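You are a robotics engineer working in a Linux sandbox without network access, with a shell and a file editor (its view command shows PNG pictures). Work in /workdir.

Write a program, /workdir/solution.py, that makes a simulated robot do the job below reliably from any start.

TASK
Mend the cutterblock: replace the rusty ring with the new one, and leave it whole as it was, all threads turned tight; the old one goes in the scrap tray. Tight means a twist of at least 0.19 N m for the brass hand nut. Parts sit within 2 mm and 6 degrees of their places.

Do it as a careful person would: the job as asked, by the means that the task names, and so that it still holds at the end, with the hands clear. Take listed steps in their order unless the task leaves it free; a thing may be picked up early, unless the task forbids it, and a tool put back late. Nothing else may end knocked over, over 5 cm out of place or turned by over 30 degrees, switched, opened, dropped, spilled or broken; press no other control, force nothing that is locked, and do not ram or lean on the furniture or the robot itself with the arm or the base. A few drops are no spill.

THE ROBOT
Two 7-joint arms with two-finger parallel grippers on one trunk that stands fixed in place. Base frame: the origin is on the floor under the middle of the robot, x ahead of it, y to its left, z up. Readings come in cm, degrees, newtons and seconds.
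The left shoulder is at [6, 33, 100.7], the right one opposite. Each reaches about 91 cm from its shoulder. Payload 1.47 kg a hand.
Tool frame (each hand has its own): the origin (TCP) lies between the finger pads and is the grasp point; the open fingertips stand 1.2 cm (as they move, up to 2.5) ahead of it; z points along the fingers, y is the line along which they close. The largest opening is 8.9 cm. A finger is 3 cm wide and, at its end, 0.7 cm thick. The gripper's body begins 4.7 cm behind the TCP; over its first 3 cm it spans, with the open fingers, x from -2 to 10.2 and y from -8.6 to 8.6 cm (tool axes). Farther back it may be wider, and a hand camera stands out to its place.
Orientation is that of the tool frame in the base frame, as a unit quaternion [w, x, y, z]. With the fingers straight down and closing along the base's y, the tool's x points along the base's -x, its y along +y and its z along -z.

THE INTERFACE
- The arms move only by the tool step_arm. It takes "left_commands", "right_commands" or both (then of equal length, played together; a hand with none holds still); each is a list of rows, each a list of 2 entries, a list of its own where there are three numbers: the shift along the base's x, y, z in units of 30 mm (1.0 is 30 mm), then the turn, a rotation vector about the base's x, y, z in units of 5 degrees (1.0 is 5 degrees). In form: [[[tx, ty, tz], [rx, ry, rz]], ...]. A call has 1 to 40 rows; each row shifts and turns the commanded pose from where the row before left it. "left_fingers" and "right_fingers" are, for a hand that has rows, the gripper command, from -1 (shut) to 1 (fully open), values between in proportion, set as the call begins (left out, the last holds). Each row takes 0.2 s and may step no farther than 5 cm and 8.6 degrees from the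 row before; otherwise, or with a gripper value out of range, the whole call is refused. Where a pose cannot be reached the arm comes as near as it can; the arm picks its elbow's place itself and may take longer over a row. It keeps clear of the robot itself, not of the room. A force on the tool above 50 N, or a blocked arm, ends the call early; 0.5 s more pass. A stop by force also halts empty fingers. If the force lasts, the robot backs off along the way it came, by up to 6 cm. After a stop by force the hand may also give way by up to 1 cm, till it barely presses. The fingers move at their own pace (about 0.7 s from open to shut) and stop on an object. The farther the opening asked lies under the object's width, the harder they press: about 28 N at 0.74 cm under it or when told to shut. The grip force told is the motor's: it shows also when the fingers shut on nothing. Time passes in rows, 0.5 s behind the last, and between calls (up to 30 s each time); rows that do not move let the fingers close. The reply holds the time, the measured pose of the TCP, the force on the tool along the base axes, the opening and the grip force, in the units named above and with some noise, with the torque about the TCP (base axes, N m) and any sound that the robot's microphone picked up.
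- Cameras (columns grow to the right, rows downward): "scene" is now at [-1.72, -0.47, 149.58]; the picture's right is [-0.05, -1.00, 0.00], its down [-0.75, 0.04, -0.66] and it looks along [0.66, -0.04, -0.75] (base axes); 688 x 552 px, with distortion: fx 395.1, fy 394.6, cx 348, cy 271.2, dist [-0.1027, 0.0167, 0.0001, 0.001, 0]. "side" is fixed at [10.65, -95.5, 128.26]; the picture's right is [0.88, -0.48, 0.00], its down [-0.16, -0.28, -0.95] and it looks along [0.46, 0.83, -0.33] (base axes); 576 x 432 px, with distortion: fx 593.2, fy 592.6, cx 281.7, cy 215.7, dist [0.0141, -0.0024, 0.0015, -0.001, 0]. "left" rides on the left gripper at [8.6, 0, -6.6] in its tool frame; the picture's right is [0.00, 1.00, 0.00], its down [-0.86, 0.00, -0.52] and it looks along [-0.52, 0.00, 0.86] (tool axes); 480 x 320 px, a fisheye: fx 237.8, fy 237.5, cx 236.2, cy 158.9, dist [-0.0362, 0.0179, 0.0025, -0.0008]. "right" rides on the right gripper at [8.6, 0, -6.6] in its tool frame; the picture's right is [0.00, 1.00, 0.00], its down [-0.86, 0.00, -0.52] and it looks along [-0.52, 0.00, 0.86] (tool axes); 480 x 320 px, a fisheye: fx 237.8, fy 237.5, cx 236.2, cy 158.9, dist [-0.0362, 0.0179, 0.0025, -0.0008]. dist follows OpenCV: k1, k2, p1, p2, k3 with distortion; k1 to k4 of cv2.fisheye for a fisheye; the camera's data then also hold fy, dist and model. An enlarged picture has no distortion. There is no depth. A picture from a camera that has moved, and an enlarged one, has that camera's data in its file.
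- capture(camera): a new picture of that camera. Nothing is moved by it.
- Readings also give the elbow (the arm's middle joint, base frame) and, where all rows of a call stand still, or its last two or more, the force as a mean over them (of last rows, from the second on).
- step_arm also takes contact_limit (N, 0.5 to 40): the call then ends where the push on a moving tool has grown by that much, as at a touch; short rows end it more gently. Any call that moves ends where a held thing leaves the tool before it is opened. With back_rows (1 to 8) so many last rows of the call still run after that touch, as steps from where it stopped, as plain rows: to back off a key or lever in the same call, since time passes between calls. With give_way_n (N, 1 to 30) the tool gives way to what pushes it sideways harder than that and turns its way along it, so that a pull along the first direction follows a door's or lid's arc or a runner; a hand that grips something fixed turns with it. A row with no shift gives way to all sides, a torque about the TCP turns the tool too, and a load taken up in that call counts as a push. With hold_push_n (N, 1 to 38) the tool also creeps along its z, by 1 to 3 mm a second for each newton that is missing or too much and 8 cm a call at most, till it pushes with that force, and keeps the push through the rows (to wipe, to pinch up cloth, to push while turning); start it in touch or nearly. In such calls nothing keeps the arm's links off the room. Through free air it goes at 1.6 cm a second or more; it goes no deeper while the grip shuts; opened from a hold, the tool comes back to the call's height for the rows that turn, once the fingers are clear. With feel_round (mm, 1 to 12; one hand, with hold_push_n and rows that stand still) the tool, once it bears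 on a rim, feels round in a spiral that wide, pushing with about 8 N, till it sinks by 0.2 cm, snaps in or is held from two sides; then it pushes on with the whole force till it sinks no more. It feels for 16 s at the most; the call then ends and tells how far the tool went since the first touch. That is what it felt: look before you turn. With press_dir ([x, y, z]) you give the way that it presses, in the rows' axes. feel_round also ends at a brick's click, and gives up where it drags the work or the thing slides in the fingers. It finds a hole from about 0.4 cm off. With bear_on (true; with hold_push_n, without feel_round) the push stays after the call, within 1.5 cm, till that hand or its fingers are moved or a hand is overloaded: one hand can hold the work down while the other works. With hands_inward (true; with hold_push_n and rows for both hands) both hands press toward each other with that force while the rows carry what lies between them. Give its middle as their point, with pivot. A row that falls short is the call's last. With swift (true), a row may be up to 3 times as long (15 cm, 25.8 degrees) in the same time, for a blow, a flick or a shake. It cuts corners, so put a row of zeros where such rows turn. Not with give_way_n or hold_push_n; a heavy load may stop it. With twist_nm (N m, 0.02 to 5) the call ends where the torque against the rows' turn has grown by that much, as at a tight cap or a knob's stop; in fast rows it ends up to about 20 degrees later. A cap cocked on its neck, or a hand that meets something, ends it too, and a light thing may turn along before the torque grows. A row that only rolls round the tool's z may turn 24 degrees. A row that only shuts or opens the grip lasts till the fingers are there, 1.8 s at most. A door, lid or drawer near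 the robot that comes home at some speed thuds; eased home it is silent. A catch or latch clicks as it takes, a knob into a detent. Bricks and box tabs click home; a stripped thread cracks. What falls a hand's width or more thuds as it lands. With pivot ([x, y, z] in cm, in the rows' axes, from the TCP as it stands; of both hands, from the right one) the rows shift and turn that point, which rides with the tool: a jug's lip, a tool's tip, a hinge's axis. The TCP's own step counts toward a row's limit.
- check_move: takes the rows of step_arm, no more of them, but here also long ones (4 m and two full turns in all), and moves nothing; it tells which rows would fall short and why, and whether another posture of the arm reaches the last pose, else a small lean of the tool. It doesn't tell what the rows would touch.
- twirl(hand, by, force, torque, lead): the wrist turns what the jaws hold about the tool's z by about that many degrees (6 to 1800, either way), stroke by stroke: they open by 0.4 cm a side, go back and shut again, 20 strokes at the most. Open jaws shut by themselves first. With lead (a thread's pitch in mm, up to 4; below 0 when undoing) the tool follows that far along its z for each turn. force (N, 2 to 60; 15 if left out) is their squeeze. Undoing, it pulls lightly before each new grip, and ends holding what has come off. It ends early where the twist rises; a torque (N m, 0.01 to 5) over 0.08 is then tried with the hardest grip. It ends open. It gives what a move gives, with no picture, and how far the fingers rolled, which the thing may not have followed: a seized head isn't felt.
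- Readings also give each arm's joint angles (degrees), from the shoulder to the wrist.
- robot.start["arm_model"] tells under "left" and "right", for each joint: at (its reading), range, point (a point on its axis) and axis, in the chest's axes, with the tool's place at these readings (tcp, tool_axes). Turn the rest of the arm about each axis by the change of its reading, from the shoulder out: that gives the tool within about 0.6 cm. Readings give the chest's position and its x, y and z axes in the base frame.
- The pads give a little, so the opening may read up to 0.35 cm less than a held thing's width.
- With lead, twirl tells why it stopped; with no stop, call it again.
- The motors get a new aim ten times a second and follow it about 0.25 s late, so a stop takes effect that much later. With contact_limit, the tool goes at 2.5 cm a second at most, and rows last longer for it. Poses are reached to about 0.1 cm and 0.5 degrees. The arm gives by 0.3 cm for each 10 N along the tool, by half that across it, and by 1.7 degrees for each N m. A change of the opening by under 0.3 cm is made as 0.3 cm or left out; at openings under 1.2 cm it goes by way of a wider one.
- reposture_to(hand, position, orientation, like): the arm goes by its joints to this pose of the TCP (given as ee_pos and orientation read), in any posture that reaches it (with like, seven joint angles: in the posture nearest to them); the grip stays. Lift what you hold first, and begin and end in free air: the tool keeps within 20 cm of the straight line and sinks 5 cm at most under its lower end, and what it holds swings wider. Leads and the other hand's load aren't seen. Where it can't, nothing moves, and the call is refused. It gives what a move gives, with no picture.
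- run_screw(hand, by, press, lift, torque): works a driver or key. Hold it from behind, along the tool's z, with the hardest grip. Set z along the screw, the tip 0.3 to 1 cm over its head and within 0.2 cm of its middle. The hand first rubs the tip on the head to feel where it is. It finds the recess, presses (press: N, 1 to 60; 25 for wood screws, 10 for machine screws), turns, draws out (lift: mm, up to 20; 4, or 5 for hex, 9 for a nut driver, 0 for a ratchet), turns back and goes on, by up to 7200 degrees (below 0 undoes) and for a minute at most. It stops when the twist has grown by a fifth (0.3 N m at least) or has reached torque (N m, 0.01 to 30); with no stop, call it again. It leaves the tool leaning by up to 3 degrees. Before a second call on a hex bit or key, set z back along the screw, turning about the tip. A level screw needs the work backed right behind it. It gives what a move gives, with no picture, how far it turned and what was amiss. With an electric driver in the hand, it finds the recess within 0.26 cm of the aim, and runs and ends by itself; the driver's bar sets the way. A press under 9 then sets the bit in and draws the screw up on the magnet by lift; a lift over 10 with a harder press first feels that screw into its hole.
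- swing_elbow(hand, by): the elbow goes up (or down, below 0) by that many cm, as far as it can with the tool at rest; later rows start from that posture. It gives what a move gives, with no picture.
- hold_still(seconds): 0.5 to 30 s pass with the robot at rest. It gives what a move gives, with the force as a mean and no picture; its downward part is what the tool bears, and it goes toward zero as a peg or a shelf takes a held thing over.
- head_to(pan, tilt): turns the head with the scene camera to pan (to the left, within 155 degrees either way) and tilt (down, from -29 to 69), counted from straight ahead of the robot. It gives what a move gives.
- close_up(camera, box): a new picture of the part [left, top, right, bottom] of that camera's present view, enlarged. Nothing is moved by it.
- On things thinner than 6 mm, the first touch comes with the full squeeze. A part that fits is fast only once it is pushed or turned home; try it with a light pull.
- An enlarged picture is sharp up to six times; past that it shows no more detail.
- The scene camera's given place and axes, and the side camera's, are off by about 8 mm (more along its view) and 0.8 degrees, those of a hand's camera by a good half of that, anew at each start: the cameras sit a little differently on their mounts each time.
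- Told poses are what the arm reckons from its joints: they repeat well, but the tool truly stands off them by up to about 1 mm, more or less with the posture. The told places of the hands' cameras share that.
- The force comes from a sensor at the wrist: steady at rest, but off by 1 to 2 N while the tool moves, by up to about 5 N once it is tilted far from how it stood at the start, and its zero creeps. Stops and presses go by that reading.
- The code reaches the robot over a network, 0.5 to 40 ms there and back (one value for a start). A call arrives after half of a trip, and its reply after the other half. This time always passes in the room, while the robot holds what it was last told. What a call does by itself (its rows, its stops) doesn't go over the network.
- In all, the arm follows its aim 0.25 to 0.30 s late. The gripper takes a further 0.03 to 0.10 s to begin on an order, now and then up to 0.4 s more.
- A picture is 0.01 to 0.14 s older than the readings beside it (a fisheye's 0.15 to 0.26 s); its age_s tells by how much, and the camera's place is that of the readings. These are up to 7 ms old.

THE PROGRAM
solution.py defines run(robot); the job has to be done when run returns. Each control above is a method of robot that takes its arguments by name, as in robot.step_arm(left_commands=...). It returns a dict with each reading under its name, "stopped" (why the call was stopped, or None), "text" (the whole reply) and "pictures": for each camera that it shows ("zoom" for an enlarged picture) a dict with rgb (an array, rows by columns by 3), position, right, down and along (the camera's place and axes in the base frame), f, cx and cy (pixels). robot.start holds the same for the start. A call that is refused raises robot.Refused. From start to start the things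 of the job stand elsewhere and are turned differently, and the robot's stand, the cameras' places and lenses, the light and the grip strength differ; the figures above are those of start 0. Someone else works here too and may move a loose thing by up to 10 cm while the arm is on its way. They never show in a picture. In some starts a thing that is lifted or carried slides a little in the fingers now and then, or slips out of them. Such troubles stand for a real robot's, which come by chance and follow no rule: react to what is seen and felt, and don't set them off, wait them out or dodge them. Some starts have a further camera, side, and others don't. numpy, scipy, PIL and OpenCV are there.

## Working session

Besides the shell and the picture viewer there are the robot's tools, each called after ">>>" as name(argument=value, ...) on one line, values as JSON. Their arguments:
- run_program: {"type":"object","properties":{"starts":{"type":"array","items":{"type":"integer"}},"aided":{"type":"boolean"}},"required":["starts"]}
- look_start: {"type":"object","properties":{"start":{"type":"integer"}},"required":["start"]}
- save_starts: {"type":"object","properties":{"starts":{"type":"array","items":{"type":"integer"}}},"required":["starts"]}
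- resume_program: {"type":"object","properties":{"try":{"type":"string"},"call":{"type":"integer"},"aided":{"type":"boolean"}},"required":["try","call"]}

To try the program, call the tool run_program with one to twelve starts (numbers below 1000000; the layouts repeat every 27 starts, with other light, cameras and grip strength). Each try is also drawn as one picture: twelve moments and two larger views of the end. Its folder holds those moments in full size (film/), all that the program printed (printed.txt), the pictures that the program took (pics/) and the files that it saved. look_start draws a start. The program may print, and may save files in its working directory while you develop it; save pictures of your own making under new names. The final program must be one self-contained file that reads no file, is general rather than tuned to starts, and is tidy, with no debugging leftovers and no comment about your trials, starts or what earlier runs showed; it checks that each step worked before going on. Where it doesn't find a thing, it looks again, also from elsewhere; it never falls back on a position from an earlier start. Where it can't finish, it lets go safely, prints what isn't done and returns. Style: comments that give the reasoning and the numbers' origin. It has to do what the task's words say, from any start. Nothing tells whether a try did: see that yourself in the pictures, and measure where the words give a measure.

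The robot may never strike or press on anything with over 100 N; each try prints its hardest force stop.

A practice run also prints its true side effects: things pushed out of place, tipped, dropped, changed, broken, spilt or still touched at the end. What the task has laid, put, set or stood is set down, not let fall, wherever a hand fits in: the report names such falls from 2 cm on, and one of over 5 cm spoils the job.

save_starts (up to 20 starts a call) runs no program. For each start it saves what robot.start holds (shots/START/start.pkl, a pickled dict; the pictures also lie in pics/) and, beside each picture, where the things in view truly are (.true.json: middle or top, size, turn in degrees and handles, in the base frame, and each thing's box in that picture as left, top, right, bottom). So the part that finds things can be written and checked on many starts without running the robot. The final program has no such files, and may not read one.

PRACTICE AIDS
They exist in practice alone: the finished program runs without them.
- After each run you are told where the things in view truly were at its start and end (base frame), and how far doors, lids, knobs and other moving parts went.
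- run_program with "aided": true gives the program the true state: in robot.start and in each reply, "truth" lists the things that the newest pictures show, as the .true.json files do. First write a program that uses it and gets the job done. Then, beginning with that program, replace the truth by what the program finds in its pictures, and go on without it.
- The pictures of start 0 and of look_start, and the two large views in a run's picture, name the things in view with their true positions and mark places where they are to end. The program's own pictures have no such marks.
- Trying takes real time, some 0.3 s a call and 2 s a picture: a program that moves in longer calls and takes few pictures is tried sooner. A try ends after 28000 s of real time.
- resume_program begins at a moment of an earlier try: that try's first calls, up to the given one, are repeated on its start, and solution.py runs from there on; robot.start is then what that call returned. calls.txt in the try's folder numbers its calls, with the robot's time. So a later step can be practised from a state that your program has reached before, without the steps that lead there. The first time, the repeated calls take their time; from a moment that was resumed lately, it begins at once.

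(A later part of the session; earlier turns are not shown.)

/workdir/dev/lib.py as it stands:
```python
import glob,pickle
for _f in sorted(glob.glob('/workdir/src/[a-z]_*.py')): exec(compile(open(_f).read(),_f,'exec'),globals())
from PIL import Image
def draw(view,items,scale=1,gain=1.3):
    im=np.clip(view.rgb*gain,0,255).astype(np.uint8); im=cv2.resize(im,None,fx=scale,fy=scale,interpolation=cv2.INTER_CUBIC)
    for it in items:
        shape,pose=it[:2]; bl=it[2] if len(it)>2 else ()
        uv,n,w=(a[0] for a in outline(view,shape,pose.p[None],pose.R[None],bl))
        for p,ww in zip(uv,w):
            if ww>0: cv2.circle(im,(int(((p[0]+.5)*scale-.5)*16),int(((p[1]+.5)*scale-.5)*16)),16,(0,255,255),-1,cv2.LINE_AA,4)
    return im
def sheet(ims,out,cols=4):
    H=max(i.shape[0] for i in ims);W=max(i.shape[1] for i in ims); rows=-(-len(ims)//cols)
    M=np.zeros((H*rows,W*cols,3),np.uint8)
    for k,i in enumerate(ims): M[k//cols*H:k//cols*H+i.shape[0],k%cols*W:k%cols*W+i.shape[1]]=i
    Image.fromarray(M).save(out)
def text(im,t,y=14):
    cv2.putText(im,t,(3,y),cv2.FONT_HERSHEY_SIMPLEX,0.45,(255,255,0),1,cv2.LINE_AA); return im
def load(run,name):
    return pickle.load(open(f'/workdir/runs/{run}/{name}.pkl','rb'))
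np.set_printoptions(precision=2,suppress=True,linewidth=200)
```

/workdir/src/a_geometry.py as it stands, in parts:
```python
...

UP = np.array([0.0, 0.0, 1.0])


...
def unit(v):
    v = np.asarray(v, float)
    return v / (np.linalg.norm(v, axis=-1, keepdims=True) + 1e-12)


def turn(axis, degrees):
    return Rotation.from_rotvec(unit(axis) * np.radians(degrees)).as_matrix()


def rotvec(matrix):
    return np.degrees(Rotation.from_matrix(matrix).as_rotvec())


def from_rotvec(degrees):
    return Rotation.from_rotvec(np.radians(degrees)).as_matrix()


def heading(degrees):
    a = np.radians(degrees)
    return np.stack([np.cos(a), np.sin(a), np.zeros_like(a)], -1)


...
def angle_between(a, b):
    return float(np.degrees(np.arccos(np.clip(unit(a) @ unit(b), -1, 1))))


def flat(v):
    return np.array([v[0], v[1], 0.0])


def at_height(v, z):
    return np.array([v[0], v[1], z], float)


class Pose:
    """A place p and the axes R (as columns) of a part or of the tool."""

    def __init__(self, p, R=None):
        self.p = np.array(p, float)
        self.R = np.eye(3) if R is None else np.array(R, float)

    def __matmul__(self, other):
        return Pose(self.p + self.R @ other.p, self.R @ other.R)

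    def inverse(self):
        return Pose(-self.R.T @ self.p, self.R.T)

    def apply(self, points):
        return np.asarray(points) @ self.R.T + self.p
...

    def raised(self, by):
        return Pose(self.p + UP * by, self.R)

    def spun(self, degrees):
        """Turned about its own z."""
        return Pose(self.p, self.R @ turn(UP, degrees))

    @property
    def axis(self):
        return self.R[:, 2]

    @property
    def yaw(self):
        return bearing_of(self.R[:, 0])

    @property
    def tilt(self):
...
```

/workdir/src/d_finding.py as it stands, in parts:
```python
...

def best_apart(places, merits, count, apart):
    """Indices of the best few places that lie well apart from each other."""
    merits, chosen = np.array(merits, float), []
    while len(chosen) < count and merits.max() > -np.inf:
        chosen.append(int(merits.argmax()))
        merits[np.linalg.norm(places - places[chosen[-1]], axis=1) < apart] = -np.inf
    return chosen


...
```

View /tmp/a.png

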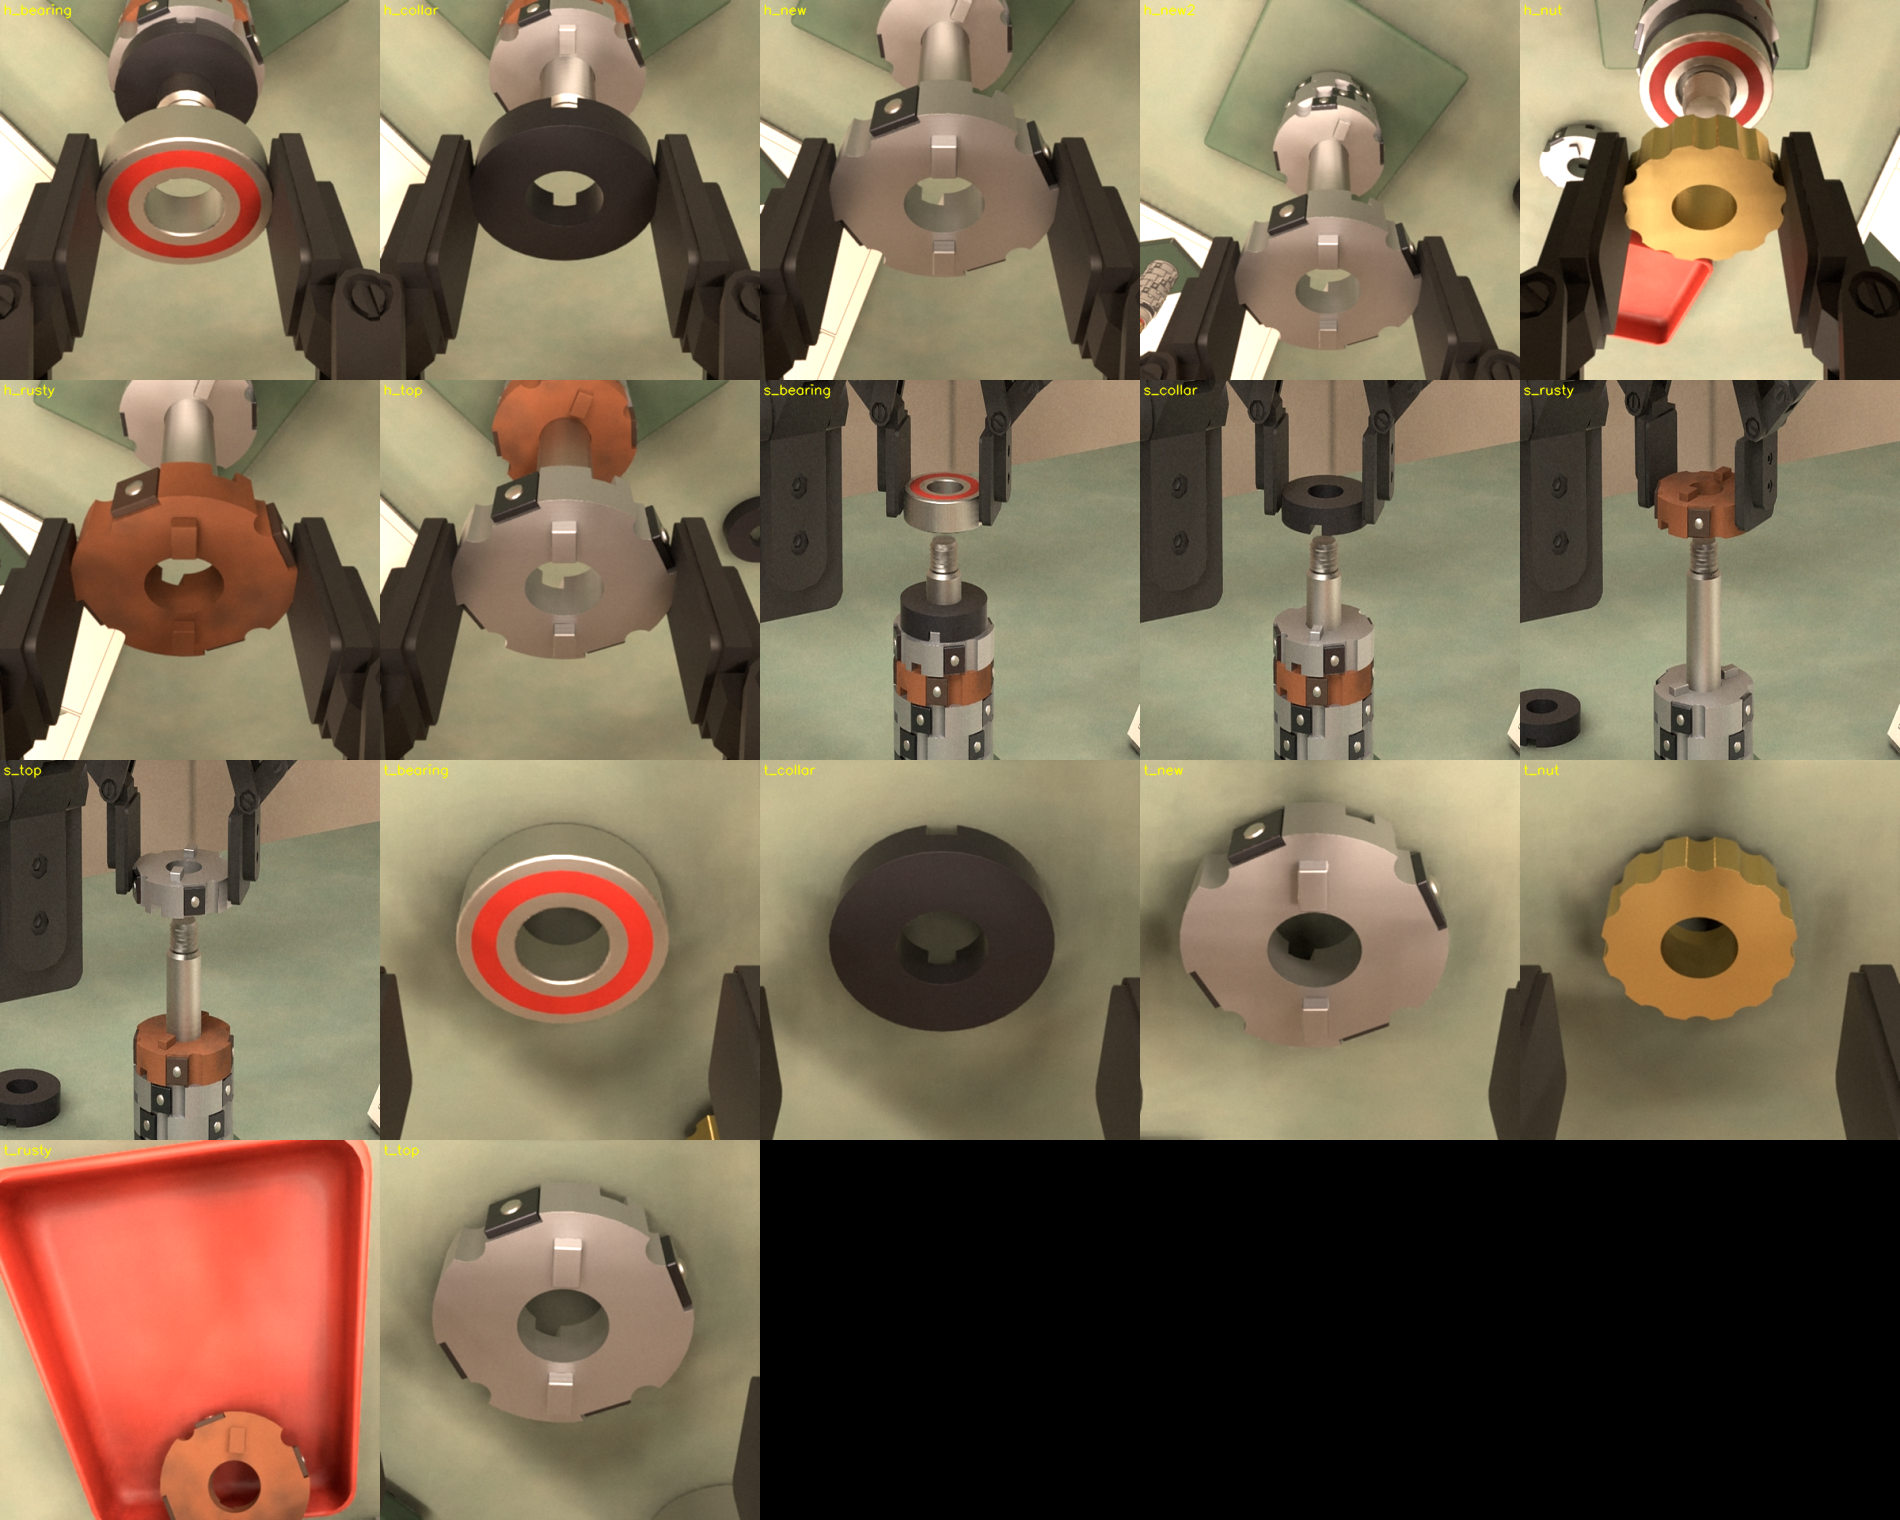

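```bash
cd /workdir; cat > /tmp/m.py <<'E'
exec(open('/workdir/dev/lib.py').read())
np.set_printoptions(precision=4)
for n in ('n0','n0_full','n1','n1_full','wide','wide_full','scene','scene_zoom'):
    p=load('013_start3',n); print(n,{k:v for k,v in p.items() if k not in('rgb','truth','rep','tool')})
print(load('013_start3','scene')['truth'])
print(load('013_start3','n1')['rep']['text'])
E
python3 /tmp/m.py | cut -c1-1500; cat dev/calib1.py dev/dims.py; sed -n 1,12p all_truth.txt | cut -c1-600
```

```text
n0 {'position': array([ 60.89,  20.45, 110.65]), 'right': array([-0.7659,  0.643 ,  0.0012]), 'down': array([0.5523, 0.657 , 0.5133]), 'along': array([ 0.3292,  0.3938, -0.8583]), 'f': 843.5, 'cx': 460.8, 'cy': 231.1, 'age_s': 0.199}
n0_full {'position': array([ 60.89,  20.45, 110.66]), 'right': array([-0.7659,  0.643 ,  0.0012]), 'down': array([0.5523, 0.657 , 0.5133]), 'along': array([ 0.3292,  0.3938, -0.8583]), 'f': 237.8, 'cx': 236.2, 'cy': 158.9, 'fy': 237.5, 'dist': array([-0.0362,  0.0179,  0.0025, -0.0008]), 'model': 'fisheye', 'age_s': 0.192}
n1 {'position': array([68.87, 20.37, 99.67]), 'right': array([-0.7657,  0.6432,  0.0012]), 'down': array([0.5524, 0.6566, 0.5135]), 'along': array([ 0.3295,  0.3938, -0.8581]), 'f': 739.7, 'cx': 243.5, 'cy': 150.2, 'age_s': 0.18}
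n1_full {'position': array([68.87, 20.37, 99.67]), 'right': array([-0.7657,  0.6432,  0.0012]), 'down': array([0.5524, 0.6566, 0.5135]), 'along': array([ 0.3295,  0.3938, -0.8581]), 'f': 237.8, 'cx': 236.2, 'cy': 158.9, 'fy': 237.5, 'dist': array([-0.0362,  0.0179,  0.0025, -0.0008]), 'model': 'fisheye', 'age_s': 0.193}
wide {'position': array([ 71.04,  18.19, 110.57]), 'right': array([-0.0871, -0.9962,  0.0036]), 'down': array([-0.852 ,  0.0763,  0.5179]), 'along': array([-0.5162,  0.0421, -0.8555]), 'f': 666.8, 'cx': 609.0, 'cy': 651.5, 'age_s': 0.189}
wide_full {'position': array([ 71.04,  18.19, 110.57]), 'right': array([-0.0871, -0.9962,  0.0036]), 'down': array([-0.852 ,  0.0763,  0.5179]), 'along': array([-0.5162,  0.0421, -0.8555]), 'f': 237.8, 'cx': 236.2, 'cy': 158.9, 'fy': 237.5, 'dist': array([-0.0362,  0.0179,  0.0025, -0.0008]), 'model': 'fisheye', 'age_s': 0.192}
scene {'position': array([ -1.56,   0.75, 149.85]), 'right': array([ 0.0869, -0.9962,  0.    ]), 'down': array([-0.729 , -0.0636, -0.6815]), 'along': array([ 0.679 ,  0.0592, -0.7318]), 'f': 402.1, 'cx': 348.0, 'cy': 271.2, 'fy': 401.6, 'dist': array([-0.1027,  0.0167,  0.0001,  0.001 ,  0.    ]), 'model': 'radial', 'age_s': 0.024}
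scene_zoom {'position': array([ -1.56,   0.75, 149.85]), 'right': array([ 0.0868, -0.9962,  0.    ]), 'down': array([-0.729 , -0.0635, -0.6815]), 'along': array([ 0.6789,  0.0592, -0.7318]), 'f': 893.2, 'cx': 353.8, 'cy': 276.7, 'age_s': 0.021}
[{'name': 'ring', 'centre': [74.5, 27.0, 77.1], 'size': [5.7, 5.7, 1.8], 'yaw': -70.0, 'tilt': 0, 'foot_top_z': [76.2, 78.0]}, {'name': 'ring', 'centre': [74.5, 27.0, 78.5], 'size': [5.7, 5.7, 1.8], 'yaw': -50.0, 'tilt': 0, 'foot_top_z': [77.6, 79.4]}, {'name': 'ring', 'centre': [74.5, 27.0, 79.9], 'size': [5.7, 5.7, 1.8], 'yaw': -30.0, 'tilt': 0, 'foot_top_z': [79.0, 80.8]}, {'name': 'ring', 'centre': [74.5, 27.0, 81.3], 'size': [5.7, 5.7, 1.8], 'yaw': -10.0, 'tilt': 0, 'foot_top_z': [80.4, 82.2]}, {'name': 'ring', 'centre': [60.5, 10.8, 74.9], 'size': [5.7, 5.7, 1.8], 'yaw': 100.0, 'tilt': 0, 'foot_top_z': [74.0, 75.8]}, {'name': 'ring', 'centre': [74.5, 27.0, 84.1], 'size': [5.7, 5.7, 1.8], 'yaw': 30.0, 'tilt': 0, 'foot_top_z': [83.2, 85.0]}, {'name': 'top collar', 'centre': [74.5, 27.0, 85.2], 'size': [4.9, 4.9, 1.2], 'yaw': 50.0, 'tilt': 0, 'foot_top_z': [84.6, 85.8]}, {'name': 'guide bearing', 'centre': [74.5, 27.0, 86.5], 'size': [4.6, 4.6, 1.4], 'yaw': -90.0, 'tilt': 0, 'foot_top_z': [85.8, 87.2]}, {'name': 'brass hand nut', 'centre': [74.5, 27.0, 88.1], 'size': [4.1, 4.1, 1.7], 'yaw': -90.0, 'tilt': 0, 'foot_top_z': [87.3, 89.0]}, {'name': 'rusty ring', 'centre': [74.5, 27.0, 82.7], 'size': [5.7, 5.7, 1.8], 'yaw': 10.0, 'tilt': 0, 'foot_top_z': [81.8, 83.6]}, {'name': 'scrap tray', 'top': [77.3, -3.0, 74.4], 'size': [12.4, 10.4], 'yaw': -110.0}, {'name': 'grooved post', 'centre': [63.5, -45.5, 82.3], 'size': [1.6, 1.6, 15.2], 'yaw': -90.0, 'tilt': 0, 'foot_top_z': [7
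time_s: 11.0
left_ee_pos: [74.51, 27.0, 93.03]
left_orientation: [-0.002, -0.422, 0.907, 0.0]
left_ft_force: [0.1, -0.2, 0.1]
left_mean force: [0.06, -0.21, 0.03]
left_wrist_torque: [0.03, 0.01, 0.01]
left_gripper_width: 8.89
left_grasp_force: 0.0
left_joint angles: [18.6, 55.3, -33.4, 45.2, 27.1, 85.3, -134.6]
left_elbow: [32.1, 27.3, 113.81]
right_ee_pos: [28.11, -41.91, 108.05]
right_orientation: [0.0, 0.0, 1.0, 0.0]
right_ft_force: [0.0, -0.2, -0.2]
right_mean force: [-0.22, -0.13, -0.02]
right_wrist_torque: [0.02, 0.0, 0.0]
right_gripper_width: 8.89
right_grasp_force: 0.0
right_joint angles: [21.4, -54.4, -24.0, 135.1, -19.4, 96.4, -175.3]
right_elbow: [-12.8, -42.71, 121.69]
chest position: [0.01, -0.0, 100.72]
chest axes: [[1.0, 0.0, 0.0], [0.0, 1.0, 0.0], [0.0, 0.0, 1.0]]
head pan, tilt: [5.0, 47.0]
exec(open('/workdir/dev/lib.py').read())
import time
ims=[];M={}
rng=np.random.default_rng(0)
for s in (3,10,16,12,21,25,9,22,2,14):
    run=f'013_start{s}'
    T=load(run,'scene')['truth']; nut=np.array([t for t in T if 'nut' in t['name']][0]['centre']); nut[2]=88.4
    t0=time.process_time(); S=[]; sc=[]
    guess=level(nut+rng.normal(size=3)*[1.2,1.2,0.5])
    for n in ('n0','n1','n2','n3'):
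        v=View(load(run,n))
        p,m=fit([v],NUT,guess,3.5 if n=='n0' else 2.0,heights=(-2,-1,0,1,2) if n=='n0' else (-.7,0,.7)); sc.append(m)
        S.append((v,p)); guess=p
    t1=time.process_time()
    mount,p=calibrate(S); z0=p.p[2]
    for v,_ in S: v.correct(None)
    mount,p=calibrate(S,88.4); M[s]=mount
    res=[refine([v],NUT,p,(1,1,1,0,0,5)) for v,_ in S]
    print(s,np.array(sc),'mount',mount.p,rotvec(mount.R),'err',p.p-nut,round(z0,2),round(wrap(p.yaw,30),1),'res',np.array([np.linalg.norm(r.p-p.p) for r in res]),'t %.1f %.1f'%(t1-t0,time.process_time()-t1))
    if s in (3,9,14): ims+= [draw(v,[(NUT,p)]) for v,_ in S]
pickle.dump({s:(m.p,m.R) for s,m in M.items()},open('/workdir/dev/mounts013.pkl','wb'))
sheet(ims,'/workdir/pics/m.png',4)
exec(open('/workdir/dev/lib.py').read())
def points_for(make,keys,vals,base):
    G0=dict(G); out=make().rows[:,:3].copy(); J=[]
    for k in keys:
        for e in (1e-4,-1e-4):
            G[k]=G0[k]+e; r=make().rows[:,:3]; G[k]=G0[k]
            if r.shape==out.shape: J.append((r-out)/e); break
    return out,np.array(J)
def trace_idx(v,shape,pose,reach,bl=()):
    uv,n,w=(a[0] for a in outline(v,shape,pose.p[None],pose.R[None],bl))
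    return np.flatnonzero(w>0),trace(v,shape,pose,reach,bl)
if __name__=='__main__':
  M=pickle.load(open('/workdir/dev/mounts013.pkl','rb'))
  keys=['nut_r','nut_bore','fl_d','fl_r','nut_h']
  for it in range(2):
    NUTm=nut_shape(); P0,J=points_for(nut_shape,keys,None,None)
    D=[]
    for s in M:
        run=f'013_start{s}'; T=load(run,'scene')['truth']; nut=np.array([t for t in T if 'nut' in t['name']][0]['centre']); nut[2]=88.4
        vs=[View(load(run,n),Pose(*M[s])) for n in ('n0','n1','n2','n3')]
        D.append((s,nut,[(v,)+trace_idx(v,NUTm,refine([v],NUTm,level(nut),(1,1,1,0,0,5)),0.07) for v in vs]))
    def res(x):
        P=P0+np.tensordot(x[:5],J,1); out=[]
        for i,(s,nut,L) in enumerate(D):
            y=x[5+9*i:14+9*i]; m=Pose(M[s][0]+y[:3],from_rotvec(y[3:6])@M[s][1]); p=level(nut+[y[6],y[7],0],y[8])
            out+=[m.p/.6,rotvec(m.R)/.5]
            for v,idx,t in L:
                v.correct(m); g,w=misfit(v,p,(P[idx],)+t[1:]); out.append(g*np.sqrt(w)/0.03)
        return np.concatenate(out)
    x=least_squares(res,np.zeros(5+9*len(D)),loss='soft_l1',max_nfev=8).x
    for k,d in zip(keys,x): G[k]+=d
    print({k:round(G[k],3) for k in keys})
== start 0 [34.92, 17.89, 111.16] [37.73, -10.49, 109.19] [-0.01, 0.0, 100.7] [-3.1, 48.8] ['scene', 'right', 'left', 'side']
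    ring [60.5, 2.2, 74.9] [5.7, 5.7, 1.8] 75.0 [74.0, 75.8]
    scrap tray [63.0, -11.3, 75.2] [13.0, 11.0, 2.5] -111.0 [74.0, 76.5]
    ring [69.5, 17.0, 77.1] [5.7, 5.7, 1.8] -70.0 [76.2, 78.0]
    ring [69.5, 17.0, 78.5] [5.7, 5.7, 1.8] -50.0 [77.6, 79.4]
    ring [69.5, 17.0, 79.9] [5.7, 5.7, 1.8] -30.0 [79.0, 80.8]
    ring [69.5, 17.0, 81.3] [5.7, 5.7, 1.8] -10.0 [80.4, 82.2]
    rusty ring [69.5, 17.0, 82.7] [5.7, 5.7, 1.8] 10.0 [81.8, 83.6]
    ring [69.5, 17.0, 84.1] [5.7, 5.7, 1.8] 30.0 [83.2, 85.0]
    top collar [69.5, 17.0, 85.2] [4.9, 4.9, 1.2] 50.0 [84.6, 85.8]
    guide bearing [69.5, 17.0, 86.5] [4.6, 4.6, 1.4] -90.0 [85.8, 87.2]
    brass hand nut [69.5, 17.0, 88.1] [4.1, 4.1, 1.7] -90.0 [87.3, 89.0]
```

```bash
cd /workdir; df -h . | tail -1; du -sh runs; ls runs/013_start3 runs/013_start3/pics | head -70 | tr '\n' ' '; cat runs/013_start3/pics/$(ls runs/013_start3/pics | grep json | head -3 | tail -1); head -5 runs/013_start3/calls.txt | cut -c1-200
cat > src/b_parts.py <<'E'

# ---------------------------------------------------------------- the parts
# Sizes (cm, degrees) were measured on enlarged pictures and with the jaws.

DOG_HEIGHT = 0.4        # two dogs on each ring engage a slot under the next part
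SLOT_ANGLE = -20.0      # a ring's slot against its own dogs: this makes the spiral
NUT_TOP = 15.0          # heights over the bench: the tight nut's top,
SPINDLE_TOP = 14.4      # the spindle's tip
PLATE_TOP = 1.2         # and the stand's square plate
PLATE_HALF = 6.5
PITCH = 0.2             # a right-hand thread,
THREAD = 1.1            # on which the nut travels this far
TRAY_HALF = np.array([6.5, 5.5])
TRAY_TOP, TRAY_FLOOR, TRAY_WALL = 2.5, 0.4, 0.3
G = dict(ring_r=2.85, ring_bore=1.0, gul_d=2.85, gul_r=0.4, gul_a=46.0, cut_in=2.59, cut_out=2.78, cut_a=25.0, cut_h=0.6,
         dog0=1.3, dog1=2.2, dog_w=0.28, slot_w=0.32, slot_h=0.45, col_r=2.45, col_bore=1.0,
         b_r=2.3, b_o=1.96, b_i=1.43, b_bore=1.0, nut_r=2.1, nut_bore=0.835, fl_d=2.39, fl_r=0.435, nut_h=1.2)


class Edges:
    """The edges that a camera can see on a thing, as points in the thing's own frame.

    Each row holds a point, its tangent, the normals of the two faces that
    meet there (it shows when either faces the camera) and its weight.
    """

    def __init__(self):
        self.rows = np.zeros((0, 13))

    def add(self, points, tangents, first, second, weight):
        n = len(points)
        columns = [np.broadcast_to(c, (n, 3)) for c in (points, unit(tangents), first, second)]
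        self.rows = np.vstack([self.rows, np.hstack(columns + [np.full((n, 1), weight)])])

    def arc(self, radius, z, start=0.0, end=360.0, centre=(0, 0, 0), rim=False, weight=1.0, gap=0.16):
        """An arc on the face at z; a rim also shows from the side."""
        n = max(2, int(np.radians(end - start) * radius / gap))
        a = start + (np.arange(n) + 0.5) / n * (end - start)
        face = UP * np.sign(z)
        self.add(np.add(centre, heading(a) * radius + UP * z), heading(a + 90), face,
                 heading(a) if rim else face, weight)

    def line(self, a, b, angle, first, second=None, weight=1.0):
        """A straight edge from a to b, the whole turned by angle about z."""
        R = turn(UP, angle)
        a, b = R @ a, R @ b
        n = max(2, int(np.linalg.norm(b - a) / 0.14))
        s = ((np.arange(n) + 0.5) / n)[:, None]
        self.add(a + s * (b - a), b - a, R @ first, R @ (first if second is None else second), weight)


class Disc(Edges):
    """A disc with a bore. The origin is in the middle of its body, z points to its top face."""

    def __init__(self, radius, height, period, circles, foot=0.0, crest=0.0):
        super().__init__()
        self.radius, self.half = radius, height / 2
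        self.period = period                # the turn after which it looks the same; 0 if round
        self.below = self.half + foot       # from the origin to its lowest point
        self.above = self.half + crest      # and to its highest
        self.slotted = Edges()              # the slot's mouths alone
        self.rough = Edges()                # the round edges alone: they fit at any turn
        for z in (self.half, -self.half):
            self.rough.arc(radius - 0.02, z, rim=True, gap=0.48)
            for r in circles:
                self.rough.arc(r, z if z > 0 else -self.below, weight=2.0, gap=0.48)

    def slot(self, angle, bore, weight):
        """The cross slot in the underside, with its two mouths in the rim."""
        w, low = G['slot_w'], -self.half
        r, high = np.sqrt(self.radius ** 2 - w * w), low + G['slot_h']
        for a in (angle, angle + 180):
            self.slotted.line([r, -w, high], [r, w, high], a, OUT, weight=weight)
            for y in (-w, w):
                self.slotted.line([r, y, low], [r, y, high], a, OUT, weight=weight)
                self.slotted.line([bore, y, low], [r, y, low], a, -UP)
        self.rows = np.vstack([self.rows, self.slotted.rows])


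def ring_shape():
    s = Disc(G['ring_r'], 1.4, 180, [G['ring_bore']], crest=DOG_HEIGHT)
    h = s.half
    for z in (h, -h):
        s.arc(G['ring_bore'], z)
    for a in range(0, 360, 90):
        # Round the rim: a square cutter, its chip gullet, then plain rim.
        c, w = a + G['cut_a'], G['cut_h']
        for z in (h, -h):
            s.arc(s.radius, z, a + 55, a + 102 if z > 0 or a % 180 == 0 else a + 62, rim=True)
            s.arc(G['gul_r'], z, a + G['gul_a'] + 105, a + G['gul_a'] + 255, heading(a + G['gul_a']) * G['gul_d'])
            s.line([G['cut_in'], -w, z], [G['cut_in'], w, z], c, UP * np.sign(z))
            s.line([G['cut_out'], -w, w * np.sign(z)], [G['cut_out'], w, w * np.sign(z)], c, OUT)
        for y in (-w, w):
            s.line([G['cut_out'], y, -w], [G['cut_out'], y, w], c, OUT)
    for a in (0, 180):
        near, far, w, top = G['dog0'], G['dog1'], G['dog_w'], s.above
        for x, n in ((near, -OUT), (far, OUT)):
            s.line([x, -w, top], [x, w, top], a, n)
            s.line([x, -w, h], [x, w, h], a, n)
        for y, n in ((-w, -SIDE), (w, SIDE)):
            s.line([near, y, top], [far, y, top], a, UP, n)
            s.line([near, y, h], [far, y, h], a, n)
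    s.slot(SLOT_ANGLE, G['ring_bore'], 1.0)
    return s


def collar_shape():
    s = Disc(G['col_r'], 1.2, 180, [G['col_bore']])
    s.arc(s.radius, s.half, rim=True)
    s.arc(G['col_bore'], s.half)
    for a in (0, 180):
        s.arc(s.radius, -s.half, a + 8, a + 172, rim=True)
        s.arc(G['col_bore'], -s.half, a + 19, a + 161)
    s.slot(0, G['col_bore'], 3.0)      # the slot is all that tells its turn, so it counts more
    return s


def bearing_shape():
    seal = [G['b_i'], G['b_o']]
    s = Disc(G['b_r'], 1.4, 0, seal)
    for z in (s.half, -s.half):
        s.arc(s.radius, z, rim=True, weight=0.3)    # rounded and mirror-bright: a vague edge
        s.arc(G['b_bore'], z, weight=0.3)
        for r in seal:
            s.arc(r, z)
    return s


def nut_shape():
    s = Disc(G['nut_r'], G['nut_h'], 30, [G['nut_bore']], foot=0.5)
    s.arc(G['nut_bore'], s.half, weight=2.0)
    s.arc(G['nut_bore'], -s.below, weight=2.0)
    for a in range(0, 360, 30):         # twelve flutes
        for z in (s.half, -s.half):
            s.arc(s.radius, z, a + 8, a + 22, rim=True)
            s.arc(G['fl_r'], z, a + 140, a + 220, heading(a) * G['fl_d'])
    return s


def box_shape(half, top):
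    """The straight edges of a box with rounded corners; the origin is under its middle."""
    s = Edges()
    for a in range(0, 360, 90):
        x, y = half if a % 180 == 0 else half[::-1]
        s.line([x, 1 - y, top], [x, y - 1, top], a, UP, OUT)
        s.line([x, 1 - y, 0], [x, y - 1, 0], a, OUT)
    s.rows = s.rows[::3]
    return s


RING, COLLAR, BEARING, NUT = ring_shape(), collar_shape(), bearing_shape(), nut_shape()
PLATE, TRAY = box_shape([PLATE_HALF] * 2, PLATE_TOP), box_shape(TRAY_HALF, TRAY_TOP)
E
python3 - <<'E'
import re
s=open('/workdir/src/a_geometry.py').read()
s=s.replace('UP = np.array([0.0, 0.0, 1.0])\n','OUT, SIDE, UP = np.eye(3)\n')
s=s.replace('''def flat(v):''','''def swing(a, b):
    """The least rotation that takes direction a to b, as a rotation vector in degrees."""
    return unit(np.cross(a, b)) * angle_between(a, b)


def flat(v):''')
s=s.replace('''def at_height(v, z):
    return np.array([v[0], v[1], z], float)
''','''def at_height(v, z):
    v = np.asarray(v, float)
    return np.concatenate([v[..., :2], np.full(v.shape[:-1] + (1,), z)], -1)


def apart(a, b):
    """Distance seen from above."""
    return np.hypot(a[..., 0] - b[..., 0], a[..., 1] - b[..., 1])


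def lattice(*axes):
    return np.stack(np.meshgrid(*axes, indexing="ij"), -1).reshape(-1, len(axes))


def span(reach, step):
    n = int(round(reach / step))
    return np.arange(-n, n + 1) * step
''')
s=s.replace('''    @property
    def axis(self):''','''    def flipped(self):
        return Pose(self.p, self.R @ turn(OUT, 180))

    def aligned(self, axis):
        """Tilted the least way till its z lies along the axis."""
        return Pose(self.p, from_rotvec(swing(self.axis, axis)) @ self.R)

    def angle_to(self, other):
        return float(np.linalg.norm(rotvec(other.R @ self.R.T)))

    @property
    def axis(self):''')
open('/workdir/src/a_geometry.py','w').write(s)
s=open('/workdir/src/d_finding.py').read()
s=s[s.index('def best_apart'):]
open('/workdir/src/d_finding.py','w').write('\n'+s)
E
```

```text
/dev/vda        252G  1.8G   80G   3% /
331M	runs
runs/013_start3: calls.txt film film.png n0.pkl n0_full.pkl n1.pkl n1_full.pkl n2.pkl n2_full.pkl n3.pkl n3_full.pkl pics printed.txt scene.pkl scene_zoom.pkl solution.py wide.pkl wide_full.pkl  runs/013_start3/pics: 000_left.json 000_left.png 000_right.json 000_right.png 000_scene.json 000_scene.png 000_side.json 000_side.png 003_scene.json 003_scene.png 004_zoom.json 004_zoom.png 007_left.json 007_left.png 008_zoom.json 008_zoom.png 012_left.json 012_left.png 013_zoom.json 013_zoom.png 016_left.json 016_left.png 017_zoom.json 017_zoom.png 021_left.json 021_left.png 022_zoom.json 022_zoom.png 032_left.json 032_left.png 033_zoom.json 033_zoom.png 037_side.json 037_side.png {"position": [-1.53, 1.78, 150.13], "right": [0.2012, -0.9795, 0.0], "down": [-0.6949, -0.1427, -0.7048], "along": [0.6904, 0.1418, -0.7094], "f": 402.1, "cx": 348.0, "cy": 271.2, "fy": 401.6, "dist": [-0.1027, 0.0167, 0.0001, 0.001, 0],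 "model": "radial", "age_s": 0.029}1 3.1 s step_arm
2 4.2 s head_to
3 4.2 s capture
4 4.3 s close_up
5 6.6 s step_arm
```

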